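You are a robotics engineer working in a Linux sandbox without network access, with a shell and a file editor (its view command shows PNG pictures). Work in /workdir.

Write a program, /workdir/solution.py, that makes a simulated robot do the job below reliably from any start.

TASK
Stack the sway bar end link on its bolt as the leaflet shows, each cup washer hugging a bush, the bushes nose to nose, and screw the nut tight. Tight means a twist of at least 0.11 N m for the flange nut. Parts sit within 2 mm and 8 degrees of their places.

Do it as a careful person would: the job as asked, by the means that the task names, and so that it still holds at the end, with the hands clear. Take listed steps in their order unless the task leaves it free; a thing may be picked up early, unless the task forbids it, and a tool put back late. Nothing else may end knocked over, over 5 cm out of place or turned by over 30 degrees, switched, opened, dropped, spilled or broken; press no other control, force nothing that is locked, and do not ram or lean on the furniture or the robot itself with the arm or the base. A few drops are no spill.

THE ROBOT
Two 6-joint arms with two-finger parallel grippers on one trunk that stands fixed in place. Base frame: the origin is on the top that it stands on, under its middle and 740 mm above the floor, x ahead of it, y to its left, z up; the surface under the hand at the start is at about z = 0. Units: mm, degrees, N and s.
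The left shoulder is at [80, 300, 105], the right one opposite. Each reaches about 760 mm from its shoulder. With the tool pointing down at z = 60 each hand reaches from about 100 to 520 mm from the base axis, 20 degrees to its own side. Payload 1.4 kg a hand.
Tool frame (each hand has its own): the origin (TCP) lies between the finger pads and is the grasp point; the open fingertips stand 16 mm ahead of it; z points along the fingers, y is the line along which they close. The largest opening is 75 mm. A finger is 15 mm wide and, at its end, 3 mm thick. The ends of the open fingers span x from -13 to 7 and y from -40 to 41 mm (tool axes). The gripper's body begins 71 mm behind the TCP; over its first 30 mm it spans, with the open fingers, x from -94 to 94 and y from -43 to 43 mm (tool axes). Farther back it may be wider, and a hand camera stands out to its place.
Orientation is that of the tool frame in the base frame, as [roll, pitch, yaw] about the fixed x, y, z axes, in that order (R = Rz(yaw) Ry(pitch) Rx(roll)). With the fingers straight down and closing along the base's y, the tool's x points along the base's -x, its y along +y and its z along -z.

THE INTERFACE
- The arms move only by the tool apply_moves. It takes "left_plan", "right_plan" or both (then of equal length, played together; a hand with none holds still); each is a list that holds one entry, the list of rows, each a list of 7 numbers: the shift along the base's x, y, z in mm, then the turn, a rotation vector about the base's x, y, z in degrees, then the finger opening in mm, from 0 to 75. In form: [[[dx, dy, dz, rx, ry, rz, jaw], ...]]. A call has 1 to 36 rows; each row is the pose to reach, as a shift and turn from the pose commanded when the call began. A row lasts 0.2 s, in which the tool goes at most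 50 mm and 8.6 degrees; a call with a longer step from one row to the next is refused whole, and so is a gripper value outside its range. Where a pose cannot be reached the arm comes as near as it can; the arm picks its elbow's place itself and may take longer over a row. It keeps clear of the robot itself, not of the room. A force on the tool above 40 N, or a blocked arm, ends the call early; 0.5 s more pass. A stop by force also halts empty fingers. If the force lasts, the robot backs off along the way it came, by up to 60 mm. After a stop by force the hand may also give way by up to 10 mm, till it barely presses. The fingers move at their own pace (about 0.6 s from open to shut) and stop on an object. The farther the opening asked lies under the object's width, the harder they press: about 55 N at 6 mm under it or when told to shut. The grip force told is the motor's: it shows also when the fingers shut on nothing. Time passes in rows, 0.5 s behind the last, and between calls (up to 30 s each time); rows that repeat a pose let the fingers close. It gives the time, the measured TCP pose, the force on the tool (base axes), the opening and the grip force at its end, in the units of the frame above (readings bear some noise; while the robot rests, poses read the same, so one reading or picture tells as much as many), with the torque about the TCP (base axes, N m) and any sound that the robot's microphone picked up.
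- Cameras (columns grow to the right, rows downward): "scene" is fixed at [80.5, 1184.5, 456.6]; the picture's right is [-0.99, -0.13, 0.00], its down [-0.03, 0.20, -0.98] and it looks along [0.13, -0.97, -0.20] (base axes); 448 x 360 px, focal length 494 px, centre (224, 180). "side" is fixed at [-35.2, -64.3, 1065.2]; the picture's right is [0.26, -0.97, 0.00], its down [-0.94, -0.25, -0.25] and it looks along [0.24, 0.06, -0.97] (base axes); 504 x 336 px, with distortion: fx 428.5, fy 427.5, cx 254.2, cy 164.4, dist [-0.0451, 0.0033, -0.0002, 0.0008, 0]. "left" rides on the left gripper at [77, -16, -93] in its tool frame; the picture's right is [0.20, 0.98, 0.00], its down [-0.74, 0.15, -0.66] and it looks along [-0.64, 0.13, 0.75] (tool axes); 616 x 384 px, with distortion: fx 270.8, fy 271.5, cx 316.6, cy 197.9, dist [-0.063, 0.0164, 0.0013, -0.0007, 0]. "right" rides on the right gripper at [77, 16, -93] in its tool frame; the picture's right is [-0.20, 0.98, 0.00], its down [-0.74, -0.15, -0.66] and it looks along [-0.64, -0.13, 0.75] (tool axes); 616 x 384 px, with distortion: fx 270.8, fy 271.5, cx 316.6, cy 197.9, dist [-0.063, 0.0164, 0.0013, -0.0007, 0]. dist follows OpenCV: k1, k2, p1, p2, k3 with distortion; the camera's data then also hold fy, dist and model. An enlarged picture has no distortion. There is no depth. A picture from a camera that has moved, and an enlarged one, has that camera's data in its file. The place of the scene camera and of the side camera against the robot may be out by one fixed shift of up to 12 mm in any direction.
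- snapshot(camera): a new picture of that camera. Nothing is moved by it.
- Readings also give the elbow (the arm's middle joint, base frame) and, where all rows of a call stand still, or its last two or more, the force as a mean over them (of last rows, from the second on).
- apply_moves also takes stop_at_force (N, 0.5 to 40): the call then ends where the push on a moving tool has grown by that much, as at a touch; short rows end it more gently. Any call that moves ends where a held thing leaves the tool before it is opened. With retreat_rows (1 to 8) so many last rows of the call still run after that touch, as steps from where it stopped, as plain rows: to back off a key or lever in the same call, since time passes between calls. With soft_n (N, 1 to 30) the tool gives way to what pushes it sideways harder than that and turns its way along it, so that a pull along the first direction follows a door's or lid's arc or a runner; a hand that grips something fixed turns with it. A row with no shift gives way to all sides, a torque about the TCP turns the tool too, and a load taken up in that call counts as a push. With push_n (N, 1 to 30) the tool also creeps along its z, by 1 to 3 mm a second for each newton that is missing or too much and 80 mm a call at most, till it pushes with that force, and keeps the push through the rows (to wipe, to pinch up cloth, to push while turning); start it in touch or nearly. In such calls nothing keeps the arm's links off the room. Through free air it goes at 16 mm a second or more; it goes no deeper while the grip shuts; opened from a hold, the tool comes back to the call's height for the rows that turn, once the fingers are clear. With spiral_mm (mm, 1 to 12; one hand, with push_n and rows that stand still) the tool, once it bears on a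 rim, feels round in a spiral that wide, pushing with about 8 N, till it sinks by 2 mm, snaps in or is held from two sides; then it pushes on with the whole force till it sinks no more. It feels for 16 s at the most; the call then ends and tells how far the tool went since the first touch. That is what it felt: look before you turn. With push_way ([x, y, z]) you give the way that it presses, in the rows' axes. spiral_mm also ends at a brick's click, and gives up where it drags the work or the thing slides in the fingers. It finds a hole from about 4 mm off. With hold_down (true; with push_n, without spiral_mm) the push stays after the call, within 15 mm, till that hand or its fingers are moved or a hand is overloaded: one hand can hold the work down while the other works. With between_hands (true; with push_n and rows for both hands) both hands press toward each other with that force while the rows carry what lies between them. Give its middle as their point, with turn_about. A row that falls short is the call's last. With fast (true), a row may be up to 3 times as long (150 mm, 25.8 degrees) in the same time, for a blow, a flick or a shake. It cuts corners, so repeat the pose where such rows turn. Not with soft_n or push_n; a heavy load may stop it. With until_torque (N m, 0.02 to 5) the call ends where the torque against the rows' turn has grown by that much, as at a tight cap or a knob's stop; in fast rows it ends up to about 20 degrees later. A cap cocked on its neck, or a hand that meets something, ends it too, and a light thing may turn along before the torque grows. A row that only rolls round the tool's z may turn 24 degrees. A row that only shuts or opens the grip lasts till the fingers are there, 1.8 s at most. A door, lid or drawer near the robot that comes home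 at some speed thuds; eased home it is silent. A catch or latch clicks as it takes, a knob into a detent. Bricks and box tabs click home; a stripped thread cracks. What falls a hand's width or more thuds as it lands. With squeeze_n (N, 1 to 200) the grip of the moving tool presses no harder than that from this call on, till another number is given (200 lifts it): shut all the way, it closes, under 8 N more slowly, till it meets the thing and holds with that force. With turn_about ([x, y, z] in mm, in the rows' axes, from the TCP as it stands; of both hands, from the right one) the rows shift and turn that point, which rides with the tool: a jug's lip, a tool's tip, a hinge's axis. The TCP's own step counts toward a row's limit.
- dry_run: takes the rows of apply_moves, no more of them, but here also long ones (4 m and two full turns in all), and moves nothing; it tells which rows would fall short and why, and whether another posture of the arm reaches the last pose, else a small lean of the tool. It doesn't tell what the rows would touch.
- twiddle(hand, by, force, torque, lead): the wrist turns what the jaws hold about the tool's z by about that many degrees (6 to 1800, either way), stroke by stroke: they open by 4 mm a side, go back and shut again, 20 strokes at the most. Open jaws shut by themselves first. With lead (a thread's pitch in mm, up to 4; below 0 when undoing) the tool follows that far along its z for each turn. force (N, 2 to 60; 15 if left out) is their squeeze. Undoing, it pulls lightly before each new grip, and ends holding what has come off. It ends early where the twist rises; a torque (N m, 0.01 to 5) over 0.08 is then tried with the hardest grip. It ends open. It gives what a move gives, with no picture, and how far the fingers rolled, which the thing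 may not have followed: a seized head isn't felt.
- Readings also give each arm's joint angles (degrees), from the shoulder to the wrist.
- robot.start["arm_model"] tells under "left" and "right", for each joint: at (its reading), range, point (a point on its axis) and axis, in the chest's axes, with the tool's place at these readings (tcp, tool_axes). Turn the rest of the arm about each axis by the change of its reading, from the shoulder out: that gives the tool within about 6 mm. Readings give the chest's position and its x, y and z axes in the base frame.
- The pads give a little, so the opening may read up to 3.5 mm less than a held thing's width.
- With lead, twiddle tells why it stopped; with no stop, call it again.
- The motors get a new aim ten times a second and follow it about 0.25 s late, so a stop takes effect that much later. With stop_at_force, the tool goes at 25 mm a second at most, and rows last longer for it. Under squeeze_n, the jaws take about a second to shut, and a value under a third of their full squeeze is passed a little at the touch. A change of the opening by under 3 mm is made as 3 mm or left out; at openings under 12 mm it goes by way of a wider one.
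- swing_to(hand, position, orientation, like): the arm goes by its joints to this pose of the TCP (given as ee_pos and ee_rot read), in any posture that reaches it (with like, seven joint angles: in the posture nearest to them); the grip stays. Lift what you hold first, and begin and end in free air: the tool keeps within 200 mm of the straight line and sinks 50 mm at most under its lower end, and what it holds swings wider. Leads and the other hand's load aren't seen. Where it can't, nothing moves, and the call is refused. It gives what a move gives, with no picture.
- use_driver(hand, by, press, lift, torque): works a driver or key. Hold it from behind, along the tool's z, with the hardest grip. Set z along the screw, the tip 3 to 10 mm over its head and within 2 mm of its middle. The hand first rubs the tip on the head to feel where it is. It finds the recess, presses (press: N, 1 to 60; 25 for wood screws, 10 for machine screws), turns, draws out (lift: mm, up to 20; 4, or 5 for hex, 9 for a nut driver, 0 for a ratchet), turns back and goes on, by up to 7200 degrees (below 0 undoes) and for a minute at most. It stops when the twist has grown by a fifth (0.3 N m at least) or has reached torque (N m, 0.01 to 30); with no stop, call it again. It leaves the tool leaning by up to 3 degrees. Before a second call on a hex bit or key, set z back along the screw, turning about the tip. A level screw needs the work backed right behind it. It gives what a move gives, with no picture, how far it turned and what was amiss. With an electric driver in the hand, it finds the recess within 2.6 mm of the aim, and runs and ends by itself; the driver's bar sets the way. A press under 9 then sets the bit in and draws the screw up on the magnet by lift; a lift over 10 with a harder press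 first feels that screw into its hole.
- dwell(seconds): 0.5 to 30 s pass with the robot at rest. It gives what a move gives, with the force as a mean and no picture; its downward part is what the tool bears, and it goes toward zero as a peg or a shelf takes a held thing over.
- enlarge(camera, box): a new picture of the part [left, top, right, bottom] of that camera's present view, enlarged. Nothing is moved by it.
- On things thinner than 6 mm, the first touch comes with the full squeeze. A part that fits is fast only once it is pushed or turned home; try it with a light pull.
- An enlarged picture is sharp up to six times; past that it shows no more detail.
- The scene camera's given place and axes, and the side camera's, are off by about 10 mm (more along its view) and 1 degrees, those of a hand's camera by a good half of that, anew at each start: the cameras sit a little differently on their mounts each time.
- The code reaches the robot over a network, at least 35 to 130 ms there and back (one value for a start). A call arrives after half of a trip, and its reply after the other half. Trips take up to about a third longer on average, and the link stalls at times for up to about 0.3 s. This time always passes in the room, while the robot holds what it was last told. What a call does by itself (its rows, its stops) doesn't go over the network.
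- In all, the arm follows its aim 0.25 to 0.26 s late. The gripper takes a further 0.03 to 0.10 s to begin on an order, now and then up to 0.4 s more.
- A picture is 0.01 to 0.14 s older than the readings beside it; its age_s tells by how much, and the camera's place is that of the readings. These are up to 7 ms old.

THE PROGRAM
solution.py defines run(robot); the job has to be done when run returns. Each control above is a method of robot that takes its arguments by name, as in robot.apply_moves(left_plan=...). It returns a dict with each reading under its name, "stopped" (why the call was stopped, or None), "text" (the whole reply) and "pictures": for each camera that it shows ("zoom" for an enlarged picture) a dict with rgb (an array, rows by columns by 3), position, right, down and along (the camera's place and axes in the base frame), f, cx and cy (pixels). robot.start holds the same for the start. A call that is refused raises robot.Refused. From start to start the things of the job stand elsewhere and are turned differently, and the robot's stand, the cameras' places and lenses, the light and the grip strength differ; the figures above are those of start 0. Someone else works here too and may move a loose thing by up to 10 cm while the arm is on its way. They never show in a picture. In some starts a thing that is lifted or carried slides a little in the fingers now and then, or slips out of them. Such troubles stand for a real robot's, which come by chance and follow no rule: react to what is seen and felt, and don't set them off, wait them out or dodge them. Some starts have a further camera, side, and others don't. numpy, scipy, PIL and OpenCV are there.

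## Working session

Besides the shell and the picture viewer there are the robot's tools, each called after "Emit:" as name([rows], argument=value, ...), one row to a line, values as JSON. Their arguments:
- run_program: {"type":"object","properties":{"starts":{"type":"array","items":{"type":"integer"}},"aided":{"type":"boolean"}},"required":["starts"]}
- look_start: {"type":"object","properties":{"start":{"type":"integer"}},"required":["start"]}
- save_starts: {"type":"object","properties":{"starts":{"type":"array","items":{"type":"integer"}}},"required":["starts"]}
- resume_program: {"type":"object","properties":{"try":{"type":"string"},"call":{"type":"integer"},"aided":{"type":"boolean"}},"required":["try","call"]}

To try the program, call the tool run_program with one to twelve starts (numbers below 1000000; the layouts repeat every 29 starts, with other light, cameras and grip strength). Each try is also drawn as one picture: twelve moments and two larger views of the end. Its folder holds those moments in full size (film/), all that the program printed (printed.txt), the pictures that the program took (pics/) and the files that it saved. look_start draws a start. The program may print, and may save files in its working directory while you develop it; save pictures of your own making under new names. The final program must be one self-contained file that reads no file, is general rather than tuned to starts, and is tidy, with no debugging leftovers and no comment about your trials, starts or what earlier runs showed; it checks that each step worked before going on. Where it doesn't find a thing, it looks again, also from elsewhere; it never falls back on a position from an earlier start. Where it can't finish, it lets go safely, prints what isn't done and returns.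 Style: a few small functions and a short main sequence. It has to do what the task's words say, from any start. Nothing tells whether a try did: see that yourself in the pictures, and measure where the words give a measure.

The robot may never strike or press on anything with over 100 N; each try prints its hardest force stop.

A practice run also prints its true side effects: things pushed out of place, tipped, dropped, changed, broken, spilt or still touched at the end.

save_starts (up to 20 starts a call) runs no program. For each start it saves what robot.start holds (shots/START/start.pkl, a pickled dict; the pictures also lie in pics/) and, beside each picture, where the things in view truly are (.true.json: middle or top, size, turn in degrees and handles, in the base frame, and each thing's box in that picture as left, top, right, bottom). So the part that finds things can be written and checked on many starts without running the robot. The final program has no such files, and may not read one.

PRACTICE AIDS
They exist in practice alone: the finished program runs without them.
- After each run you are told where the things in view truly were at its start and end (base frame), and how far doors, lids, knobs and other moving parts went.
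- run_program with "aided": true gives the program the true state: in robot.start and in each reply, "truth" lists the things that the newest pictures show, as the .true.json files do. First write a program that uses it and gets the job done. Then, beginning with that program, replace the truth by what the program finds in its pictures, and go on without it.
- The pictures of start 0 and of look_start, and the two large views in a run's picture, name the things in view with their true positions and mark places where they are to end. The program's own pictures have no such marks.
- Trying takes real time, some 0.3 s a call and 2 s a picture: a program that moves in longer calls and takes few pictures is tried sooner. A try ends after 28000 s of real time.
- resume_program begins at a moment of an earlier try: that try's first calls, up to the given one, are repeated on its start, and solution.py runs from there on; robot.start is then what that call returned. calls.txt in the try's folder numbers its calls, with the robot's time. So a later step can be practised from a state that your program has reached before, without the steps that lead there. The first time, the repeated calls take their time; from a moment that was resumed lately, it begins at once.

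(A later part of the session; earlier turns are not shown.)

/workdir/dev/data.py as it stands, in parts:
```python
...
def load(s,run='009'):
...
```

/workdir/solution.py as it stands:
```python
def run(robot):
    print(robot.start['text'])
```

View /tmp/f93.png

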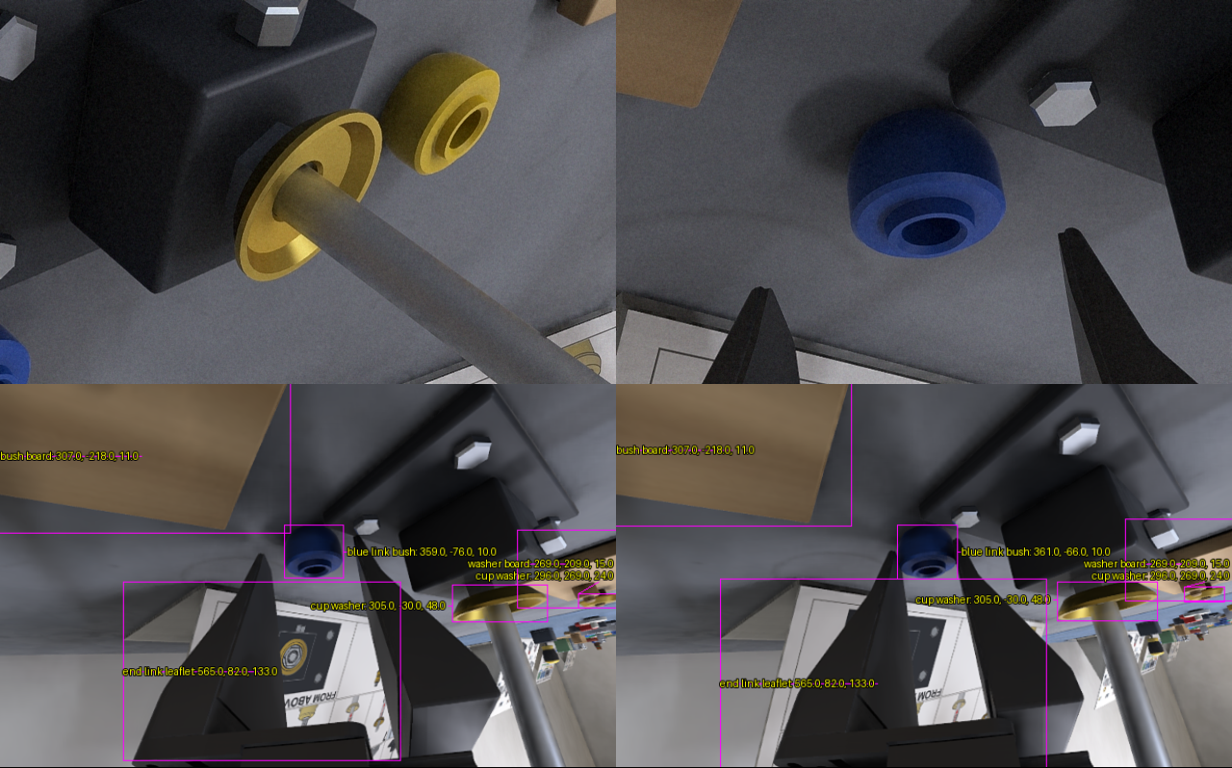

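```bash
cd /workdir && cp solution_final_035.py solution.py && md5sum solution.py runs/035_start82/solution.py && sed -n '620,690p;800,1130p' solution.py
```

```text
4ecd245f70b7b23635224ab90e807149  solution.py
4ecd245f70b7b23635224ab90e807149  runs/035_start82/solution.py
        if len(keys) < 15:
            continue
        pixels = np.array([key.pt for key in keys]) - .25
        for j, other_pixels, other_looks in marks:
            alike = cv2.BFMatcher().knnMatch(looks, other_looks, k=2)
            best = {a.trainIdx: a.queryIdx for a, b in sorted(alike, key=lambda pair: -pair[0].distance) if a.distance < .75 * b.distance}
            m, k = np.array(list(best.items()), int).reshape(-1, 2).T
            a, b = view.ray(pixels[k]), views[j].ray(other_pixels[m])
            good = np.abs((unit(np.cross(views[j].eye - view.eye, a)) * b).sum(1)) < .2
            good &= norm(pixels[k] - other_pixels[m], axis=1) > 3
            if good.sum() < 15:
                continue
            a, b = a[good] @ view.R, b[good] @ views[j].R
            good = cv2.findEssentialMat(a[:, :2] / a[:, 2:], b[:, :2] / b[:, 2:], np.eye(3), cv2.RANSAC, .99, .003, 200)[1]
            if good is not None and good.sum() >= 13:
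                found += [(i, j, a[n], b[n]) for n in np.flatnonzero(good)]
        marks.append((i, pixels, looks))
    if len(found) < 200:
        raise Trouble('the cameras show too little to find their bearings')
    return [np.array(column) for column in zip(*found)]


def fingertips(arm, views):
    """The lines of sight to the open fingers' tips, in the camera's axes."""
    view = copy.copy(views[0])
    view.eye, view.R = arm.mount
    grey, around, tips = np.median([v.colours[..., 0] for v in views], 0), np.dstack(np.mgrid[-55:55:.25, -55:55:.25]), []
    for tip in FINGERTIPS:
        pixels = view.project(tip) + around
        near, shade = (norm(around, axis=2) < 55) & view.inside(pixels), sample(grey, pixels)
        dark = pixels[near & (shade < np.log(np.exp(np.percentile(shade[near], [2, 70])).mean()))]
        ahead = dark @ unit(view.project(tip) - view.project(tip - [5, -tip[1] / 12, 10]))
        tips.append(dark[ahead > ahead.max() - .8].mean(0))
    return view.ray(np.array(tips)) @ view.R


def calibrate(arms, views):
    """Correct the arms so that the lines of sight to each spot meet. Returns the spots."""
    i, j, a, b = matches(views)
    weight = 1 / (1 + np.bincount(i * 100 + j)[i * 100 + j] / 30)
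    own = [[view for view in views if view.arm is arm] for arm in arms]
    tips = [fingertips(arm, its) for arm, its in zip(arms, own)]

    def misses(errors):
        off = []
        for arm, its, rays, error in zip(arms, own, tips, errors.reshape(2, -1)):
            arm.correct(error)
            motors = np.array([view.motors for view in its])
            for view, eye, R in zip(its, *arm.eye(motors + arm.sag(motors))):
                view.eye, view.R = eye, R
            off.append(np.cross(rays @ arm.camera[1].T, FINGERTIPS - arm.camera[0]))
        eyes, Rs = np.array([view.eye for view in views]), np.array([view.R for view in views])
        rays, base = np.array([apply(Rs[i], a), apply(Rs[j], b)]), eyes[j] - eyes[i]
        normals = np.cross(unit(base), rays)
        gap = 271 * (normals[0] * rays[1]).sum(1) / np.sqrt((normals ** 2).sum((0, 2)) + 1e-4)
        return np.r_[gap, np.ravel(off)], eyes[i], base, rays

    usual, spring = np.tile(USUAL_ERROR, 2), np.tile(ERROR_SPREAD, 2) ** -2.
    errors = usual
    for scale in (20, 10, 5, 2, 1, .7, .5, .4, .3, .3):
        miss = misses(errors)[0]
        J = np.array([misses(errors + step)[0] - miss for step in .01 * np.eye(len(errors))]) * 100
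        trust = np.r_[weight / (1 + (miss[:-12] / scale / 5) ** 2), np.full(12, 4)]
        weighted = J * trust / (scale ** 2 + miss ** 2)
        errors = errors - np.linalg.solve(weighted @ J.T + np.diag(spring), weighted @ miss + spring * (errors - usual))
    miss, eyes, base, rays = misses(errors)
    normal = np.cross(*rays)
    good = (np.abs(miss[:-12]) < .6) & (norm(normal, axis=1) > .1)
    return (eyes + rays[0] * ((np.cross(base, rays[1]) * normal).sum(1) / (normal ** 2).sum(1))[:, None])[good]


# With each attempt the survey's postures shift, and a closer look is taken from within other slopes.
ELSEWHERE = np.array([3, -2, 0, -1, 0, 0])
SLOPES = [(42, 62), (42, 62), (58, 75), (32, 45), (42, 62)]
ROAMING = np.array([[-60, -40, 15, -40, 30, -110], [100, 60, 130, 84, 150, 110]], float)
BOLT_HEIGHT, HEAD_HEIGHT = 188., 44.
TABLE = Block([0, 0, -500], np.eye(3), [2000, 2000, 500])


def unfolded(q):
    """The postures with the wrist bent no farther than keeps the hand off its own arm."""
    return q - np.maximum(0, q[..., 2:3] + q[..., 3:4] - 197) * np.eye(6)[3]


class Bench:
    """The arms and all that is known to stand around them."""

    def __init__(self, robot):
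        self.arms = left, right = [Arm(robot, side) for side in ('left', 'right')]
        left.other, right.other = right, left
        self.random = np.random.default_rng(0)
        self.feet = [post(arm.chain.points[0], 45, 70) for arm in self.arms]
        self.fixed = [TABLE, post([0, 0], 35, 1000)] + self.feet
        self.walls = [Block([0, y, 0], np.eye(3), [2000, 1000, 2000]) for y in (-1450, 1450)]
        self.slabs, self.pegs, self.parts, self.stack, self.sightings = [], [], [], [], []
        self.leaflet = self.plate = self.screws = self.bolt = self.tip = self.top = None

    def blocks(self):
        return self.fixed + self.slabs + self.pegs + self.walls + self.parts + self.stack + [self.bolt]

    def gap(self, arm, q, jaw=None, skip=(), others=()):
        """How far the arm keeps from everything in each posture; others are postures of the other arm."""
        balls, radii = arm.balls(q, jaw)
        if arm.held:
            (p, R), shape = arm.chain.pose(q), arm.held.shape
            balls = np.concatenate([(p + R @ arm.held.centre)[..., None, :], balls], -2)
            radii = np.r_[np.hypot(shape.radius, shape.half), radii]
        gaps = np.min([block.gap(balls) for block in self.blocks() if block not in skip], 0)
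        for other in others:
            centres, sizes = arm.other.balls(other)
            gaps = np.minimum(gaps, (distance.cdist(balls.reshape(-1, 3), centres) - sizes - 30).min(1).reshape(gaps.shape))
        return (gaps - radii).min(-1)

    def route(self, arm, goal):
        """Postures that lead to the goal by free straight ways, found by growing a tree from either end."""
        def headroom(q):
            p = arm.chain.pose(q)[0]
            return p, np.minimum(self.gap(arm, q, others=[arm.other.q]), p[..., 2] - 65)

        def clear(a, b):
            p, gaps = headroom(np.linspace(a, b, int(np.abs(b - a).max() / 3) + 2))
            wanted = np.min([gap + .2 * norm(p - place, axis=1) for place, gap in ends], 0)
            return (gaps > np.minimum(wanted, 22) - 3).all()

        def nearest(tree, q):
            return min(tree, key=lambda branch: norm(branch[-1] - q))

        ends, trees = [headroom(arm.goal), headroom(goal)], ([[arm.goal]], [[goal]])
        if clear(arm.goal, goal):
            return [arm.goal, goal]
        for n in range(1500):
            tree, other = trees[n % 2], trees[1 - n % 2]
            aim = unfolded(np.clip(self.random.normal((arm.goal + goal + HOME) / 3, 10 + n / 20), *arm.chain.limits))
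            branch = nearest(tree, aim)
            q = branch[-1] + (aim - branch[-1]) * min(1, self.random.uniform(5, 40) / norm(aim - branch[-1]))
            if clear(branch[-1], q):
                tree.append(branch + [q])
                if clear(q, nearest(other, q)[-1]):
                    path = (tree[-1] + nearest(other, q)[::-1])[::-1 if n % 2 else 1]
                    short = [0]
                    while short[-1] < len(path) - 1:
                        i = short[-1]
                        short.append(next((j for j in range(len(path) - 1, i + 1, -1) if clear(path[i], path[j])), i + 1))
                    return [path[i] for i in short]
        raise Trouble(f'no free way for the {arm.side} arm')

    def travel(self, arm, goal):
        if np.abs(goal - arm.goal).max() < .01:
            return
        for _ in range(4):
            path = self.route(arm, goal)
            rows = 36 // (len(path) - 1)
            if arm.reaches(np.vstack([np.linspace(a, b, min(rows, 12) + 1)[1:] for a, b in zip(path, path[1:])]), arm.jaw):
                if all(arm.glide(q) for q in path[1:]):
                    return
        raise Trouble(f'the {arm.side} arm could not get where it was to go')

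    def choose(self, arm, cost, others=()):
        """A free posture of low cost, and that cost. The present one is preferred."""
        q = np.vstack([self.random.uniform(*ROAMING, (6000, 6)), self.random.normal(arm.goal, 15, (500, 6))])
        for spread in (10, 4, 0):
            q = np.vstack([arm.goal, unfolded(np.clip(q, *ROAMING))])
            away = np.abs(q - arm.goal).max(1)
            costs = cost(q, False) + away / 100 + .5 * (away > 0)
            best = np.argsort(costs)[:250]
            q = q[best]
            gaps = self.gap(arm, q, others=[arm.other.q, *others])
            costs = cost(q, True) + away[best] / 100 + .5 * (away[best] > 0) + np.maximum(0, 35 - gaps) / 3
            q = q[np.argsort(costs)[:15]]
            if spread:
                q = np.vstack([q, self.random.normal(np.repeat(q, 80, 0), spread)])
        return q[0], costs.min()

    def sight(self, arm, q, point, slopes, thorough, others=()):
        """How badly the camera would show the point, which is best seen downward within these slopes."""
        eye, R = arm.eye(q)
        ray = point - eye
        x, far = apply(inverse(R), ray), norm(ray, axis=1)
        slope = np.degrees(np.arcsin(-ray[:, 2] / far))
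        pixels = x[:, :2] / np.maximum(x[:, 2:], 1) * arm.lens['f'] + [arm.lens['cx'], arm.lens['cy']]
        cost = np.maximum(0, np.abs(slope - np.mean(slopes)) - np.ptp(slopes) / 2) / 6 + np.abs(far - 220) / 130
        cost += np.maximum(0, np.abs(pixels - np.array(arm.mask.shape[::-1]) / 2) - [220, 135]).sum(1) / 25
        cost += 4 * sample(cv2.dilate(arm.mask, np.ones((41, 41))), pixels) + 4 * (far < 160)
        if thorough:
            line = point - unit(ray)[:, None] * np.linspace(28, far, 30).T[..., None]
            gaps = np.min([block.gap(line) for block in self.blocks() if block is not TABLE], (0, 2))
            cost += np.maximum(0, 12 - gaps) / 4
            for other in others:
                cost += np.maximum(0, 12 - sight_gap(eye, point, *arm.other.balls(other))) / 4
        return cost

    def look(self, point, slopes, span=130):
        """An enlarged picture of the point, by the empty hand that can best show it."""
        choices = [(arm, *self.choose(arm, lambda q, thorough: self.sight(arm, q, point, slopes, thorough, [arm.other.q])))
                   for arm in self.arms if not arm.held]
        arm, q, _ = min(choices, key=lambda choice: choice[2])
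        self.travel(arm, q)
        return arm.picture(point, span)

    def floor(self, point):
        return max([slab.half[2] for slab in self.slabs if slab.gap(point * [1, 1, 0]) < 0], default=0)

    def support(self, centre, shape):
        """The lowest and the highest level on which a part may rest there."""
        gaps = [(slab.gap(centre * [1, 1, 0]), slab.half[2]) for slab in self.slabs]
        top = max([height for gap, height in gaps if gap < 15], default=0)
        if top and shape is WASHER:
            return 0, top + 14
        return self.floor(centre) - 3, top + 3

    def survey(self, attempt):
        """Look all over the table, learn the arms' errors from that, and find the things."""
        for arm in self.arms:
            arm.glide(np.r_[arm.goal[0], -15, 90, 82, arm.goal[4:]], OPEN)
            arm.glide(HOME)
        views = []
        for arm in self.arms:
            views += [arm.picture() for q in SURVEY + attempt * ELSEWHERE if arm.glide(q)]
            arm.glide(HOME)
        self.leaflet = find_leaflet(calibrate(self.arms, views))
        for arm in self.arms:
            arm.goal = arm.chain.solve(*arm.chain.pose(arm.goal), arm.goal)[0]
            balance(arm, [view for view in views if view.arm is arm])
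        self.map_out(views, attempt)

    def search(self, attempt):
        """Look all over the table again, from somewhat elsewhere each time, for the parts that are still needed."""
        views, postures = [], SURVEY + attempt * ELSEWHERE
        for arm in self.arms:
            self.travel(arm.other, HOME)
            for q in postures[self.gap(arm, postures) > 20]:
                with contextlib.suppress(Trouble):
                    self.travel(arm, q)
                    views.append(arm.picture())
        self.map_out(views, attempt)

    def map_out(self, views, attempt):
        """Find the bolt, the boards and, looking closer at each likely spot, the parts."""
        maps = {height: table_map(views, height) for height in (10, 23, 45, 55)}
        aside = (GRID - self.leaflet.centre) @ self.leaflet.R
        free = ((aside[..., 2] > 28) | (np.abs(aside[..., 0]) > 230)) & (GRID[..., 0] > 104)
        for arm in self.arms:
            free &= norm((GRID - arm.chain.points[0])[..., :2], axis=2) > 85
        if not self.bolt:
            self.find_bolt(np.clip(-maps[10][..., 0] / .6, 0, 1) * free)
        free &= (np.abs(GRID[..., 1] - self.tip[1]) < 560) & (norm(GRID - self.plate.centre, axis=2) > 24)
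        self.find_boards(np.clip(maps[10][..., 2] / .25, 0, 1) * free)
        coloured, tinged, metal = likely_spots(maps, free, self.screws)
        for place in coloured + metal[:2]:
            self.make_room(place)
        self.parts = []
        for places, kinds in ((coloured[:12], COLOURED), (metal[:20], METAL), (tinged[:8], COLOURED)):
            for place in places:
                wanted = [kind for kind in kinds if self.lacks(kind)]
                if wanted and all(part.gap(place) > 3 for part in self.parts):
                    with contextlib.suppress(Trouble):
                        self.identify(place, wanted, SLOPES[attempt])

    def find_bolt(self, dark):
        """The bolt stands on a block in the middle of a dark plate."""
        self.plate = plate = find_slab(dark, (112, 70), 8)
        if not plate:
            raise Trouble("the bolt's plate was not found")
        self.tip, self.top = plate.centre + BOLT_HEIGHT * UP, HEAD_HEIGHT
        self.bolt = post(self.tip, 6, BOLT_HEIGHT)
        self.screws = plate.centre + np.array([[x, y, 12] for x in (-44, 44) for y in (-23, 23)]) @ plate.R.T
        self.fixed += [self.leaflet, Block(plate.centre, plate.R, [23, 23, 46])]

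    def find_boards(self, wood):
        boards = [board for _ in range(2) if (board := find_slab(wood, (180, 116), 12))]
        self.slabs = [self.plate] + boards
        self.pegs = [post(board.centre + board.R @ peg, 4, 21) for board in boards
                     for peg in ([0, 28, 0], [0, -28, 0], [60, 0, 0], [-60, 0, 0])]

    def identify(self, place, kinds, slopes=SLOPES[0]):
        """Look closely at a place and list the part there, if any. The plate's screwed corners mimic a lying tube."""
        view = self.look(place, slopes)
        part = recognise(view, place, kinds, 26 if kinds[0] in METAL else 14, self.support)
        if not part or part.shape is TUBE and abs(part.R[2, 2]) < .7 and part.gap(self.screws).min() < 6:
            return
        if all(other.gap(part.centre) > 5 for other in self.parts + self.stack + [self.leaflet]):
            self.parts.append(part)
            self.make_room(part.centre)

    def make_room(self, place):
        """There may be a wall to either side, but not within a hand's room of a thing."""
        for wall in self.walls:
            wall.centre[1] += np.sign(wall.centre[1]) * max(0, 170 - wall.gap(place))

    def lacks(self, kind):
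        known = [part for part in self.parts + self.stack if part.kind == kind and part.share > .6]
        return len(known) < sum(kind == wanted for wanted, _ in ORDER)


# ---------------------------------------------------------------- choosing a grasp

# The leaflet's order from the bolt's head up: each part's kind, and whether its cup or nose points up (1) or down (-1).
ORDER = [('washer', 1), ('blue bush', 1), ('blue bush', -1), ('washer', -1), ('tube', 1),
         ('washer', 1), ('yellow bush', 1), ('yellow bush', -1), ('washer', -1), ('nut', 1)]
# Where each shape may be held: its width there, the height on it, how far along the tool's z it lies, and a cost.
HOLDS = {WASHER: [(33.3, 2.7, 8, 0), (33.3, 2.7, 10.5, .2), (33.3, 2.7, 12.5, .6)],
         BUSH: [(28, 1, 9, 0), (28, 1, 12, .3)],
         TUBE: [(16, 10, 7, 0), (16, 10, 12.5, .3)],
         NUT: [(17, 4.4, 12, 0), (17, 4.4, 13.5, .3), (22.2, -5, 12, 0)]}
LEANS = np.arange(0, 121, 5.)
DOWN = np.diag([-1., 1, -1])
HOVER, CARRY = 8., 62.


def leaning(yaw, lean):
    """The tool's turns for fingers that point down but for a lean toward the yaw."""
    yaw, lean = np.broadcast_arrays(yaw, lean)
    return turn(yaw[..., None] * UP) @ turn(lean[..., None] * [0, -1, 0]) @ DOWN


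def holding(point, R, depth):
    """The place of a tool that has the point between its pads, so far along its z."""
    return point + R[..., 0] / 2 - R[..., 2] * np.asarray(depth)[..., None]


def ease(arm, q, reached):
    """A cost for postures, which grows near the joints' stops, at long reach and with a folded elbow."""
    cost = np.maximum(0, 12 - arm.chain.slack(q)) / 12 + np.maximum(0, q[..., 1] - 15) / 25
    return np.where(reached, cost + np.maximum(0, q[..., 2] - 130) / 10, np.inf)


def at_bolt(bench, arm, shape):
    """For each lean of the hand on an upright part: a cost, and the best yaw to bring it down the bolt with."""
    toward = bench.tip - arm.chain.points[0]
    aside = np.arange(-75, 76, 15.)[:, None] if shape is not NUT else np.array([[30.]])
    yaws = np.degrees(np.arctan2(toward[1], toward[0])) + aside
    R = leaning(yaws, LEANS)
    cost = np.abs(aside) / 60 + np.abs(LEANS - 30) / 20
    rise = shape.half + HOLDS[shape][0][1]
    for height in (rise + 30, rise, rise - (CARRY if shape is not NUT else 13)):
        q, reached = arm.chain.solve(holding(bench.tip + height * UP, R, 10), R)
        gaps = bench.gap(arm, q, 45, skip=[bench.bolt] + bench.stack)
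        cost = cost + ease(arm, q, reached & (gaps > 8)) / 3
    return cost.min(0), yaws[cost.argmin(0), 0]


def holds(shape, way, lean_costs, askew=np.inf):
    """All holds on a part whose axis, times way, is to point up: cost, lean, width and the pose in the part's axes.

    A nut is held by its flange from below, and from above by its flats or, at the cost askew, off them.
    """
    k, spin, i = [grid.ravel() for grid in np.meshgrid(range(len(LEANS)), np.arange(0, 360, 10.), range(len(HOLDS[shape])))]
    width, height, depth, cost = np.array(HOLDS[shape])[i].T
    if shape is NUT:
        cost = np.where(height * way < 0, np.inf, cost + np.where((spin % 60 == 30) | (way < 0), 0, askew))
    cost = cost + lean_costs[k]
    R = np.diag([1, way, way]) @ leaning(spin, LEANS[k])
    p = holding(height[:, None] * UP * (way if shape is TUBE else 1), R, depth)
    return [values[np.isfinite(cost)] for values in (cost, k, width, p, R)]


class Grasp:
    """A way to hold a part whose axis, times way, is to point up; p and R are the tool's pose in the part's axes."""

    def __init__(self, arm, part, way, p, R, width, jaw, yaw):
        self.arm, self.part, self.way, self.p, self.R = arm, part, way, p, R
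        self.width, self.jaw, self.yaw = width, jaw, yaw

    def pose(self, back=0):
        R = self.part.R @ self.R
        return self.part.centre + self.part.R @ self.p - back * R[:, 2], R

    def over(self, point):
        """The posture that holds the part upright with its lower end at the point."""
        R = np.diag([1, self.way, self.way])
        y = R @ self.R[:, 1]
        R = turn((self.yaw + 90 - np.degrees(np.arctan2(y[1], y[0]))) * UP) @ R
        return self.arm.chain.solve(point + self.part.shape.half * UP + R @ self.p, R @ self.R)[0]


def grasps(bench, arm, part, way, for_bolt):
    """The ways in which the arm can pick the part up, each with its cost and posture.

    Only upright fingers may bear on the floor.
    """
    lean_costs, yaws = at_bolt(bench, arm, part.shape)
    cost, k, width, p, R = holds(part.shape, way, lean_costs) if for_bolt else holds(part.shape, way, np.abs(LEANS - 25) / 20, 1)
    usable = (part.R @ R)[:, 2, 2] < -.5
    if not usable.any():
        return
    cost, k, width, p, R = [values[usable] for values in (cost, k, width, p, R)]
    at, turned = part.centre + p @ part.R.T, part.R @ R
    qs, reached = arm.chain.solve(np.array([at, at - 15 * turned[..., 2], at - 40 * turned[..., 2], at + 40 * UP]), turned)
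    cost = cost + ease(arm, qs, reached).mean(0) - part.share + 10 * max(0, .58 - part.share)
    floors = [TABLE] + bench.slabs
    sunk = min(0, part.centre[2] - part.shape.depth(part.R) - bench.floor(part.centre))
    for size in set(width[np.isfinite(cost)]):
        good = np.flatnonzero(np.isfinite(cost) & (width == size))
        for jaw, tight in ((size + 14, 0), (size + 7, .7)):
            gaps = bench.gap(arm, qs[:, good], jaw, skip=[part] + floors).min(0)
            balls, radii = arm.balls(qs[0, good], jaw)
            lows = np.min([floor.gap(balls - sunk * UP) - radii for floor in floors], (0, 2))
            rooms = np.min([(foot.gap(balls - arm.error[18:21]) - radii)[:, :-10] for foot in bench.feet], (0, 2))
            for i, gap, low, room in zip(good, gaps, lows, rooms):
                if gap > -2 and low > (-1 if LEANS[k[i]] else -4):
                    yield (cost[i] + tight + max(0, 10 - gap) ** 2 / 40 + max(0, 3 - low) / 3 + max(0, 45 - room) / 6,
                           qs[0, i], Grasp(arm, part, way, p[i], R[i], size, jaw, yaws[k[i]]))
```

Emit:
run_program(starts=[96,97,98,100,102,103,104,105,106,107,108,109])

```text
start 96: the program ran to its end; ended at 1107 s after 574 calls; force stops 0; side effects: none; picture: runs/043_start96/film.png
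truly, at the start (base frame, mm): cup washer middle [209.0, 338.0, 27.0], turned -64.0 degrees; blue link bush middle [327.0, 110.0, 20.0], turned -152.0 degrees; blue link bush middle [331.0, -226.0, 22.0], turned -89.0 degrees; cup washer middle [236.0, 284.0, 24.0], turned -64.0 degrees; spacer tube middle [401.0, 51.0, 23.0], turned 1.0 degrees; cup washer middle [286.0, 309.0, 27.0], turned -64.0 degrees; yellow link bush middle [221.0, -93.0, 10.0], turned 31.0 degrees; yellow link bush middle [387.0, -224.0, 22.0], turned -89.0 degrees; cup washer middle [259.0, 363.0, 24.0], turned -64.0 degrees; flange nut middle [262.0, 214.0, 18.0], turned -168.0 degrees; bush board middle [357.0, -165.0, 11.0], turned -89.0 degrees; washer board middle [261.0, 297.0, 15.0], turned -64.0 degrees; end link leaflet middle [553.0, 63.0, 133.0], turned -96.0 degrees
truly, at the end (base frame, mm): cup washer middle [305.0, 70.0, 135.0], turned 173.0 degrees; blue link bush middle [305.0, 70.0, 56.0], turned -80.0 degrees; blue link bush middle [305.0, 70.0, 75.0], turned 5.0 degrees; cup washer middle [305.0, 70.0, 84.0], turned -22.0 degrees; spacer tube middle [305.0, 70.0, 110.0], turned -1.0 degrees; cup washer middle [305.0, 70.0, 48.0], turned 171.0 degrees; yellow link bush middle [305.0, 70.0, 144.0], turned 54.0 degrees; yellow link bush middle [305.0, 70.0, 163.0], turned -60.0 degrees; cup washer middle [304.0, 70.0, 172.0], turned -177.0 degrees; flange nut middle [305.0, 70.0, 181.0], turned -130.0 degrees; washer board middle [260.0, 297.0, 15.0], turned -63.0 degrees; bush board middle [355.0, -165.0, 11.0], turned -90.0 degrees; end link leaflet middle [553.0, 63.0, 133.0], turned -96.0 degrees
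The end link is stacked and its nut is tight.

start 97: the program ran to its end; ended at 1176 s after 671 calls; force stops 0; side effects: none; picture: runs/043_start97/film.png
truly, at the start (base frame, mm): cup washer middle [284.0, 197.0, 27.0], turned -126.0 degrees; blue link bush middle [216.0, -160.0, 10.0], turned -87.0 degrees; blue link bush middle [274.0, -357.0, 22.0], turned -100.0 degrees; cup washer middle [249.0, 148.0, 24.0], turned -126.0 degrees; spacer tube middle [418.0, -7.0, 23.0], turned 13.0 degrees; cup washer middle [294.0, 115.0, 27.0], turned -126.0 degrees; yellow link bush middle [378.0, -28.0, 10.0], turned -175.0 degrees; yellow link bush middle [329.0, -367.0, 22.0], turned -100.0 degrees; cup washer middle [330.0, 164.0, 24.0], turned -126.0 degrees; flange nut middle [206.0, -94.0, 6.0], turned 172.0 degrees; bush board middle [313.0, -303.0, 11.0], turned -100.0 degrees; washer board middle [272.0, 132.0, 15.0], turned -126.0 degrees; end link leaflet middle [585.0, 84.0, 133.0], turned -83.0 degrees
truly, at the end (base frame, mm): cup washer middle [305.0, -30.0, 135.0], turned -36.0 degrees; blue link bush middle [305.0, -30.0, 56.0], turned -1.0 degrees; blue link bush middle [305.0, -30.0, 75.0], turned -93.0 degrees; cup washer middle [305.0, -30.0, 84.0], turned -55.0 degrees; spacer tube middle [305.0, -31.0, 110.0], turned 19.0 degrees; cup washer middle [305.0, -30.0, 48.0], turned 162.0 degrees; yellow link bush middle [305.0, -30.0, 144.0], turned 146.0 degrees; yellow link bush middle [306.0, -30.0, 163.0], turned -71.0 degrees; cup washer middle [306.0, -30.0, 172.0], turned -95.0 degrees; flange nut middle [305.0, -30.0, 181.0], turned 159.0 degrees; bush board middle [312.0, -302.0, 11.0], turned -101.0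 degrees; washer board middle [270.0, 132.0, 15.0], turned -126.0 degrees; end link leaflet middle [585.0, 84.0, 133.0], turned -83.0 degrees
Attempt 1: the washer slipped in the fingers.
The end link is stacked and its nut is tight.

start 98: the program ran to its end; ended at 1436 s after 821 calls; force stops 0; side effects: none; picture: runs/043_start98/film.png
truly, at the start (base frame, mm): cup washer middle [180.0, 241.0, 27.0], turned -63.0 degrees; blue link bush middle [264.0, -109.0, 10.0], turned -22.0 degrees; blue link bush middle [322.0, -330.0, 22.0], turned -69.0 degrees; cup washer middle [208.0, 187.0, 24.0], turned -63.0 degrees; spacer tube middle [271.0, -394.0, 23.0], turned 106.0 degrees; cup washer middle [257.0, 213.0, 27.0], turned -63.0 degrees; yellow link bush middle [200.0, 4.0, 10.0], turned 69.0 degrees; yellow link bush middle [374.0, -310.0, 22.0], turned -69.0 degrees; cup washer middle [230.0, 266.0, 24.0], turned -63.0 degrees; flange nut middle [407.0, 110.0, 6.0], turned 51.0 degrees; bush board middle [327.0, -264.0, 11.0], turned -69.0 degrees; washer board middle [233.0, 200.0, 15.0], turned -63.0 degrees; end link leaflet middle [562.0, -67.0, 133.0], turned -92.0 degrees
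truly, at the end (base frame, mm): cup washer middle [305.0, -30.0, 135.0], turned -95.0 degrees; blue link bush middle [305.0, -30.0, 56.0], turned -83.0 degrees; blue link bush middle [305.0, -30.0, 75.0], turned -85.0 degrees; cup washer middle [305.0, -30.0, 84.0], turned 6.0 degrees; spacer tube middle [305.0, -29.0, 110.0], turned -99.0 degrees; cup washer middle [305.0, -30.0, 48.0], turned -4.0 degrees; yellow link bush middle [305.0, -30.0, 144.0], turned 38.0 degrees; yellow link bush middle [305.0, -30.0, 163.0], turned -36.0 degrees; cup washer middle [305.0, -31.0, 172.0], turned -176.0 degrees; flange nut middle [305.0, -30.0, 181.0], turned -20.0 degrees; washer board middle [231.0, 201.0, 15.0], turned -62.0 degrees; bush board middle [326.0, -263.0, 11.0], turned -70.0 degrees; end link leaflet middle [562.0, -67.0, 133.0], turned -92.0 degrees
Attempt 1: the right arm could not get where it was to go.
Attempt 1: no washer lies where a hand can take it.
The end link is stacked and its nut is tight.

start 100: the program ran to its end; ended at 1095 s after 564 calls; force stops 0; side effects: none; picture: runs/043_start100/film.png
truly, at the start (base frame, mm): cup washer middle [294.0, 260.0, 27.0], turned -74.0 degrees; blue link bush middle [402.0, -87.0, 10.0], turned -33.0 degrees; blue link bush middle [332.0, -362.0, 22.0], turned -79.0 degrees; cup washer middle [310.0, 202.0, 24.0], turned -74.0 degrees; spacer tube middle [212.0, 72.0, 23.0], turned -160.0 degrees; cup washer middle [364.0, 217.0, 27.0], turned -74.0 degrees; yellow link bush middle [232.0, -307.0, 10.0], turned 118.0 degrees; yellow link bush middle [387.0, -352.0, 22.0], turned -79.0 degrees; cup washer middle [348.0, 275.0, 24.0], turned -74.0 degrees; flange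 nut middle [225.0, -39.0, 6.0], turned 31.0 degrees; bush board middle [347.0, -298.0, 11.0], turned -79.0 degrees; washer board middle [337.0, 209.0, 15.0], turned -74.0 degrees; end link leaflet middle [571.0, 88.0, 133.0], turned -99.0 degrees
truly, at the end (base frame, mm): cup washer middle [305.0, -31.0, 135.0], turned 166.0 degrees; blue link bush middle [305.0, -30.0, 56.0], turned -23.0 degrees; blue link bush middle [305.0, -30.0, 75.0], turned -73.0 degrees; cup washer middle [305.0, -30.0, 172.0], turned -30.0 degrees; spacer tube middle [306.0, -30.0, 110.0], turned -85.0 degrees; cup washer middle [305.0, -30.0, 47.0], turned -153.0 degrees; yellow link bush middle [305.0, -30.0, 144.0], turned 81.0 degrees; yellow link bush middle [305.0, -30.0, 163.0], turned -25.0 degrees; cup washer middle [305.0, -31.0, 84.0], turned 169.0 degrees; flange nut middle [305.0, -30.0, 181.0], turned 37.0 degrees; washer board middle [336.0, 210.0, 15.0], turned -74.0 degrees; bush board middle [347.0, -298.0, 11.0], turned -79.0 degrees; end link leaflet middle [571.0, 88.0, 133.0], turned -99.0 degrees
The end link is stacked and its nut is tight.

start 102: the program ran to its end; ended at 1120 s after 585 calls; force stops 0; side effects: none; picture: runs/043_start102/film.png
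truly, at the start (base frame, mm): cup washer middle [189.0, 246.0, 27.0], turned -98.0 degrees; blue link bush middle [243.0, -252.0, 10.0], turned -126.0 degrees; blue link bush middle [211.0, -197.0, 22.0], turned -104.0 degrees; cup washer middle [181.0, 186.0, 24.0], turned -98.0 degrees; spacer tube middle [452.0, -178.0, 23.0], turned 68.0 degrees; cup washer middle [236.0, 179.0, 27.0], turned -98.0 degrees; yellow link bush middle [298.0, 5.0, 14.0], turned -80.0 degrees; yellow link bush middle [266.0, -210.0, 22.0], turned -104.0 degrees; cup washer middle [244.0, 238.0, 24.0], turned -98.0 degrees; flange nut middle [236.0, -5.0, 6.0], turned -126.0 degrees; end link leaflet middle [499.0, 158.0, 133.0], turned -90.0 degrees; bush board middle [253.0, -145.0, 11.0], turned -104.0 degrees; washer board middle [209.0, 183.0, 15.0], turned -98.0 degrees
truly, at the end (base frame, mm): cup washer middle [305.0, 70.0, 135.0], turned -159.0 degrees; blue link bush middle [305.0, 70.0, 56.0], turned -159.0 degrees; blue link bush middle [305.0, 70.0, 75.0], turned -6.0 degrees; cup washer middle [305.0, 70.0, 84.0], turned -122.0 degrees; spacer tube middle [305.0, 70.0, 110.0], turned 120.0 degrees; cup washer middle [304.0, 70.0, 48.0], turned 173.0 degrees; yellow link bush middle [305.0, 70.0, 144.0], turned -62.0 degrees; yellow link bush middle [305.0, 70.0, 163.0], turned 7.0 degrees; cup washer middle [304.0, 70.0, 172.0], turned 174.0 degrees; flange nut middle [305.0, 70.0, 181.0], turned -131.0 degrees; washer board middle [208.0, 183.0, 15.0], turned -97.0 degrees; bush board middle [253.0, -145.0, 11.0], turned -104.0 degrees; end link leaflet middle [499.0, 158.0, 133.0], turned -90.0 degrees
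The end link is stacked and its nut is tight.

start 103: the program ran to its end; ended at 1139 s after 619 calls; force stops 0; side effects: none; picture: runs/043_start103/film.png
truly, at the start (base frame, mm): cup washer middle [219.0, 301.0, 27.0], turned -90.0 degrees; blue link bush middle [300.0, -111.0, 10.0], turned -132.0 degrees; blue link bush middle [370.0, -361.0, 22.0], turned -63.0 degrees; cup washer middle [219.0, 241.0, 24.0], turned -90.0 degrees; spacer tube middle [349.0, 11.0, 23.0], turned 9.0 degrees; cup washer middle [275.0, 241.0, 27.0], turned -90.0 degrees; yellow link bush middle [428.0, 35.0, 10.0], turned -63.0 degrees; yellow link bush middle [420.0, -336.0, 22.0], turned -63.0 degrees; cup washer middle [275.0, 301.0, 24.0], turned -90.0 degrees; flange nut middle [236.0, -66.0, 6.0], turned 133.0 degrees; bush board middle [368.0, -295.0, 11.0], turned -63.0 degrees; washer board middle [247.0, 241.0, 15.0], turned -90.0 degrees; end link leaflet middle [599.0, -17.0, 133.0], turned -85.0 degrees
truly, at the end (base frame, mm): cup washer middle [306.0, -30.0, 135.0], turned -85.0 degrees; blue link bush middle [305.0, -30.0, 56.0], turned -171.0 degrees; blue link bush middle [305.0, -30.0, 75.0], turned 2.0 degrees; cup washer middle [305.0, -30.0, 84.0], turned -40.0 degrees; spacer tube middle [305.0, -30.0, 110.0], turned 5.0 degrees; cup washer middle [305.0, -30.0, 48.0], turned -42.0 degrees; yellow link bush middle [305.0, -30.0, 144.0], turned -83.0 degrees; yellow link bush middle [305.0, -30.0, 163.0], turned -9.0 degrees; cup washer middle [306.0, -30.0, 172.0], turned 171.0 degrees; flange nut middle [305.0, -30.0, 181.0], turned 134.0 degrees; washer board middle [245.0, 241.0, 15.0], turned -90.0 degrees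; bush board middle [367.0, -295.0, 11.0], turned -64.0 degrees
The end link is stacked and its nut is tight.

start 104: the program ran to its end; ended at 1091 s after 566 calls; force stops 0; side effects: none; picture: runs/043_start104/film.png
truly, at the start (base frame, mm): cup washer middle [143.0, 151.0, 27.0], turned -62.0 degrees; blue link bush middle [313.0, -294.0, 10.0], turned 20.0 degrees; blue link bush middle [356.0, -458.0, 22.0], turned -74.0 degrees; cup washer middle [171.0, 98.0, 24.0], turned -62.0 degrees; spacer tube middle [231.0, -378.0, 23.0], turned -135.0 degrees; cup washer middle [220.0, 124.0, 27.0], turned -62.0 degrees; yellow link bush middle [360.0, -231.0, 10.0], turned -30.0 degrees; yellow link bush middle [410.0, -442.0, 22.0], turned -74.0 degrees; cup washer middle [192.0, 177.0, 24.0], turned -62.0 degrees; flange nut middle [422.0, -14.0, 6.0], turned -10.0 degrees; washer board middle [195.0, 111.0, 15.0], turned -62.0 degrees; bush board middle [366.0, -392.0, 11.0], turned -74.0 degrees
truly, at the end (base frame, mm): cup washer middle [305.0, -130.0, 135.0], turned -99.0 degrees; blue link bush middle [305.0, -130.0, 56.0], turned 124.0 degrees; blue link bush middle [305.0, -130.0, 75.0], turned -30.0 degrees; cup washer middle [305.0, -130.0, 84.0], turned -112.0 degrees; spacer tube middle [305.0, -130.0, 110.0], turned 5.0 degrees; cup washer middle [305.0, -130.0, 48.0], turned -101.0 degrees; yellow link bush middle [305.0, -130.0, 144.0], turned -69.0 degrees; yellow link bush middle [305.0, -130.0, 163.0], turned -19.0 degrees; cup washer middle [304.0, -130.0, 172.0], turned -106.0 degrees; flange nut middle [305.0, -130.0, 181.0], turned 10.0 degrees; bush board middle [364.0, -391.0, 11.0], turned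 -75.0 degrees; washer board middle [195.0, 110.0, 15.0], turned -62.0 degrees; end link leaflet middle [595.0, -138.0, 133.0], turned -85.0 degrees
The end link is stacked and its nut is tight.

start 105: the program ran to its end; ended at 1146 s after 583 calls; force stops 0; side effects: none; picture: runs/043_start105/film.png
truly, at the start (base frame, mm): cup washer middle [300.0, 227.0, 27.0], turned -91.0 degrees; blue link bush middle [343.0, -409.0, 10.0], turned -115.0 degrees; blue link bush middle [280.0, -337.0, 22.0], turned -79.0 degrees; cup washer middle [299.0, 167.0, 24.0], turned -91.0 degrees; spacer tube middle [310.0, -143.0, 23.0], turned -77.0 degrees; cup washer middle [355.0, 167.0, 27.0], turned -91.0 degrees; yellow link bush middle [349.0, -14.0, 14.0], turned 19.0 degrees; yellow link bush middle [335.0, -327.0, 22.0], turned -79.0 degrees; cup washer middle [356.0, 227.0, 24.0], turned -91.0 degrees; flange nut middle [287.0, 100.0, 18.0], turned -116.0 degrees; bush board middle [296.0, -273.0, 11.0], turned -79.0 degrees; washer board middle [327.0, 167.0, 15.0], turned -91.0 degrees; end link leaflet middle [553.0, -37.0, 133.0], turned -77.0 degrees
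truly, at the end (base frame, mm): cup washer middle [305.0, -30.0, 135.0], turned 156.0 degrees; blue link bush middle [305.0, -30.0, 56.0], turned 39.0 degrees; blue link bush middle [305.0, -30.0, 75.0], turned -96.0 degrees; cup washer middle [306.0, -30.0, 172.0], turned -42.0 degrees; spacer tube middle [306.0, -30.0, 110.0], turned -114.0 degrees; cup washer middle [305.0, -30.0, 47.0], turned -41.0 degrees; yellow link bush middle [305.0, -30.0, 144.0], turned -17.0 degrees; yellow link bush middle [305.0, -30.0, 163.0], turned -89.0 degrees; cup washer middle [305.0, -30.0, 84.0], turned 171.0 degrees; flange nut middle [305.0, -30.0, 181.0], turned -62.0 degrees; bush board middle [296.0, -272.0, 11.0], turned -80.0 degrees; washer board middle [326.0, 167.0, 15.0], turned -91.0 degrees; end link leaflet middle [553.0, -37.0, 133.0], turned -77.0 degrees
The end link is stacked and its nut is tight.

start 106: the program ran to its end; ended at 1514 s after 851 calls; force stops 0; side effects: none; picture: runs/043_start106/film.png
truly, at the start (base frame, mm): cup washer middle [239.0, 228.0, 27.0], turned -106.0 degrees; blue link bush middle [234.0, -318.0, 22.0], turned 80.0 degrees; blue link bush middle [247.0, -400.0, 22.0], turned -67.0 degrees; cup washer middle [222.0, 171.0, 24.0], turned -106.0 degrees; spacer tube middle [426.0, -348.0, 23.0], turned 152.0 degrees; cup washer middle [276.0, 155.0, 27.0], turned -106.0 degrees; yellow link bush middle [413.0, -245.0, 10.0], turned -158.0 degrees; yellow link bush middle [298.0, -378.0, 22.0], turned -67.0 degrees; cup washer middle [293.0, 213.0, 24.0], turned -106.0 degrees; flange nut middle [395.0, -27.0, 6.0], turned 159.0 degrees; bush board middle [249.0, -334.0, 11.0], turned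 -67.0 degrees; washer board middle [249.0, 163.0, 15.0], turned -106.0 degrees; end link leaflet middle [583.0, -58.0, 133.0], turned -88.0 degrees
truly, at the end (base frame, mm): cup washer middle [305.0, -80.0, 135.0], turned 138.0 degrees; blue link bush middle [305.0, -80.0, 56.0], turned 41.0 degrees; blue link bush middle [305.0, -80.0, 75.0], turned -78.0 degrees; cup washer middle [305.0, -80.0, 84.0], turned 157.0 degrees; spacer tube middle [305.0, -80.0, 110.0], turned -128.0 degrees; cup washer middle [305.0, -80.0, 48.0], turned 148.0 degrees; yellow link bush middle [305.0, -80.0, 144.0], turned -36.0 degrees; yellow link bush middle [305.0, -80.0, 163.0], turned -73.0 degrees; cup washer middle [305.0, -80.0, 172.0], turned 166.0 degrees; flange nut middle [305.0, -80.0, 181.0], turned -168.0 degrees; bush board middle [249.0, -333.0, 11.0], turned -67.0 degrees; washer board middle [254.0, 160.0, 15.0], turned -108.0 degrees; end link leaflet middle [583.0, -58.0, 133.0], turned -88.0 degrees
Attempt 1: no tube lies where a hand can take it.
Attempt 1: the yellow bush is not where it was.
The end link is stacked and its nut is tight.

start 107: the program ran to its end; ended at 1302 s after 715 calls; force stops 0; side effects: none; picture: runs/043_start107/film.png
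truly, at the start (base frame, mm): cup washer middle [129.0, 161.0, 27.0], turned -56.0 degrees; blue link bush middle [418.0, -291.0, 10.0], turned 46.0 degrees; blue link bush middle [231.0, -348.0, 22.0], turned -88.0 degrees; cup washer middle [162.0, 111.0, 24.0], turned -56.0 degrees; spacer tube middle [432.0, -212.0, 23.0], turned 41.0 degrees; cup washer middle [209.0, 142.0, 27.0], turned -56.0 degrees; yellow link bush middle [324.0, -203.0, 15.0], turned 109.0 degrees; yellow link bush middle [287.0, -346.0, 22.0], turned -88.0 degrees; cup washer middle [176.0, 192.0, 24.0], turned -56.0 degrees; flange nut middle [386.0, -55.0, 6.0], turned -72.0 degrees; bush board middle [257.0, -287.0, 11.0], turned -88.0 degrees; end link leaflet middle [581.0, -146.0, 133.0], turned -95.0 degrees; washer board middle [186.0, 126.0, 15.0], turned -56.0 degrees
truly, at the end (base frame, mm): cup washer middle [305.0, -30.0, 135.0], turned -91.0 degrees; blue link bush middle [305.0, -30.0, 56.0], turned 151.0 degrees; blue link bush middle [305.0, -30.0, 75.0], turned -93.0 degrees; cup washer middle [305.0, -30.0, 84.0], turned -94.0 degrees; spacer tube middle [305.0, -29.0, 110.0], turned 112.0 degrees; cup washer middle [304.0, -30.0, 47.0], turned -141.0 degrees; yellow link bush middle [305.0, -30.0, 163.0], turned 139.0 degrees; yellow link bush middle [305.0, -30.0, 144.0], turned -165.0 degrees; cup washer middle [305.0, -30.0, 172.0], turned -83.0 degrees; flange nut middle [305.0, -30.0, 181.0], turned -99.0 degrees; bush board middle [256.0, -287.0, 11.0], turned -88.0 degrees; washer board middle [185.0, 125.0, 15.0], turned -56.0 degrees; end link leaflet middle [581.0, -146.0, 133.0], turned -95.0 degrees
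Attempt 1: no yellow bush lies where a hand can take it.
The end link is stacked and its nut is tight.

start 108: the program ran to its end; ended at 1064 s after 559 calls; force stops 0; side effects: none; picture: runs/043_start108/film.png
truly, at the start (base frame, mm): cup washer middle [309.0, 296.0, 27.0], turned -65.0 degrees; blue link bush middle [234.0, -320.0, 10.0], turned -140.0 degrees; blue link bush middle [297.0, -270.0, 22.0], turned -90.0 degrees; cup washer middle [335.0, 242.0, 24.0], turned -65.0 degrees; spacer tube middle [336.0, -87.0, 23.0], turned 59.0 degrees; cup washer middle [385.0, 265.0, 27.0], turned -65.0 degrees; yellow link bush middle [428.0, -322.0, 10.0], turned 177.0 degrees; yellow link bush middle [353.0, -270.0, 22.0], turned -90.0 degrees; cup washer middle [360.0, 320.0, 24.0], turned -65.0 degrees; flange nut middle [442.0, -56.0, 6.0], turned 67.0 degrees; washer board middle [360.0, 254.0, 15.0], turned -65.0 degrees; bush board middle [325.0, -210.0, 11.0], turned -90.0 degrees; end link leaflet middle [590.0, -63.0, 133.0], turned -91.0 degrees
truly, at the end (base frame, mm): cup washer middle [305.0, 20.0, 135.0], turned -176.0 degrees; blue link bush middle [305.0, 20.0, 56.0], turned -6.0 degrees; blue link bush middle [305.0, 20.0, 75.0], turned -2.0 degrees; cup washer middle [305.0, 19.0, 84.0], turned -162.0 degrees; spacer tube middle [305.0, 20.0, 110.0], turned 108.0 degrees; cup washer middle [305.0, 20.0, 48.0], turned -118.0 degrees; yellow link bush middle [305.0, 20.0, 144.0], turned -135.0 degrees; yellow link bush middle [305.0, 20.0, 163.0], turned -86.0 degrees; cup washer middle [305.0, 20.0, 172.0], turned -158.0 degrees; flange nut middle [305.0, 20.0, 181.0], turned 117.0 degrees; washer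 board middle [359.0, 253.0, 15.0], turned -65.0 degrees; bush board middle [323.0, -211.0, 11.0], turned -91.0 degrees; end link leaflet middle [590.0, -63.0, 133.0], turned -91.0 degrees
The end link is stacked and its nut is tight.

start 109: the program ran to its end; ended at 1125 s after 579 calls; force stops 0; side effects: none; picture: runs/043_start109/film.png
truly, at the start (base frame, mm): cup washer middle [225.0, 163.0, 27.0], turned -62.0 degrees; blue link bush middle [426.0, -486.0, 10.0], turned 2.0 degrees; blue link bush middle [185.0, -402.0, 22.0], turned -120.0 degrees; cup washer middle [253.0, 110.0, 24.0], turned -62.0 degrees; spacer tube middle [433.0, -252.0, 23.0], turned 153.0 degrees; cup washer middle [302.0, 137.0, 27.0], turned -62.0 degrees; yellow link bush middle [223.0, -88.0, 10.0], turned -139.0 degrees; yellow link bush middle [234.0, -430.0, 22.0], turned -120.0 degrees; cup washer middle [274.0, 190.0, 24.0], turned -62.0 degrees; flange nut middle [386.0, -86.0, 6.0], turned 90.0 degrees; bush board middle [240.0, -364.0, 11.0], turned -120.0 degrees; washer board middle [278.0, 124.0, 15.0], turned -62.0 degrees
truly, at the end (base frame, mm): cup washer middle [305.0, -130.0, 48.0], turned -86.0 degrees; blue link bush middle [305.0, -130.0, 56.0], turned 63.0 degrees; blue link bush middle [305.0, -130.0, 75.0], turned -106.0 degrees; cup washer middle [306.0, -130.0, 84.0], turned -93.0 degrees; spacer tube middle [306.0, -130.0, 110.0], turned -170.0 degrees; cup washer middle [306.0, -130.0, 135.0], turned -88.0 degrees; yellow link bush middle [305.0, -130.0, 144.0], turned -80.0 degrees; yellow link bush middle [305.0, -130.0, 163.0], turned -96.0 degrees; cup washer middle [306.0, -130.0, 172.0], turned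 -97.0 degrees; flange nut middle [305.0, -130.0, 181.0], turned 10.0 degrees; bush board middle [239.0, -363.0, 11.0], turned -121.0 degrees; washer board middle [277.0, 123.0, 15.0], turned -62.0 degrees; end link leaflet middle [581.0, -150.0, 133.0], turned -84.0 degrees
The end link is stacked and its nut is tight.
```

```bash
cd /workdir && cat > /tmp/chk.py <<'E'
import glob,os,json,numpy as np,cv2
bolt={82:(255,20),83:(305,20),84:(305,-130),86:(255,-80),88:(305,170),89:(305,-30),90:(305,-30),91:(305,-80),92:(305,170),93:(305,-30),95:(305,-130),101:(305,170),
96:(305,70),97:(305,-30),98:(305,-30),100:(305,-30),102:(305,70),103:(305,-30),104:(305,-130),105:(305,-30),106:(305,-80),107:(305,-30),108:(305,20),109:(305,-130)}
tiles=[];tops=[]
for s,b in bolt.items():
    d=glob.glob(f'runs/0[34][35]_start{s}')
    d=[x for x in d if x.startswith(('runs/035','runs/043'))][0]
    fs=sorted(glob.glob(d+'/pics/*_zoom.png'),key=lambda f:int(os.path.basename(f).split('_')[0]))
    best=None
    for f in fs:
        j=json.load(open(f[:-4]+'.json'));eye=np.array(j['position']);R=np.array([j['right'],j['down'],j['along']])
        def pr(p):
            x=R@(np.array(p,float)-eye);return np.array([j['cx'],j['cy']])+j['f']*x[:2]/x[2],x[2]
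        c,z=pr([*b,68]);ray=np.array([*b,68])-eye
        if z<50 or not(60<c[0]<556 and 40<c[1]<344) or -ray[2]/np.linalg.norm(ray)>.62: continue
        im=cv2.imread(f);up=pr([*b,78])[0]-c;k=5/(j['f']/z);a=np.degrees(np.arctan2(up[0],-up[1]))
        M=cv2.getRotationMatrix2D(tuple(map(float,c)),a,k*.75);M[:,2]+=np.array([100,140])-c
        t=cv2.warpAffine(im,M,(200,280));B,G,Rr=t.astype(int).transpose(2,0,1)
        n=((B-Rr>35)&(B>1.6*Rr)).sum()
        if best is None or n>best[0]:best=n,t
    t=best[1] if best else np.zeros((280,200,3),np.uint8)
    cv2.putText(t,str(s),(4,18),0,.6,(0,0,255),2);tiles.append(t)
    if d.startswith('runs/043'):
        t=cv2.resize(cv2.imread(fs[-1])[:,108:508],(266,256));cv2.putText(t,str(s),(4,18),0,.6,(0,0,255),2);tops.append(t)
A=np.vstack([np.hstack(tiles[i:i+8]) for i in range(0,24,8)]);T=np.vstack([np.hstack(tops[i:i+6]) for i in (0,6)])
cv2.imwrite('/tmp/chk.png',np.vstack([A,np.pad(T,((0,0),(0,4),(0,0)))]))
E
python3 /tmp/chk.py; md5sum solution.py runs/043_start109/solution.py
```

```text
4ecd245f70b7b23635224ab90e807149  solution.py
4ecd245f70b7b23635224ab90e807149  runs/043_start109/solution.py
```

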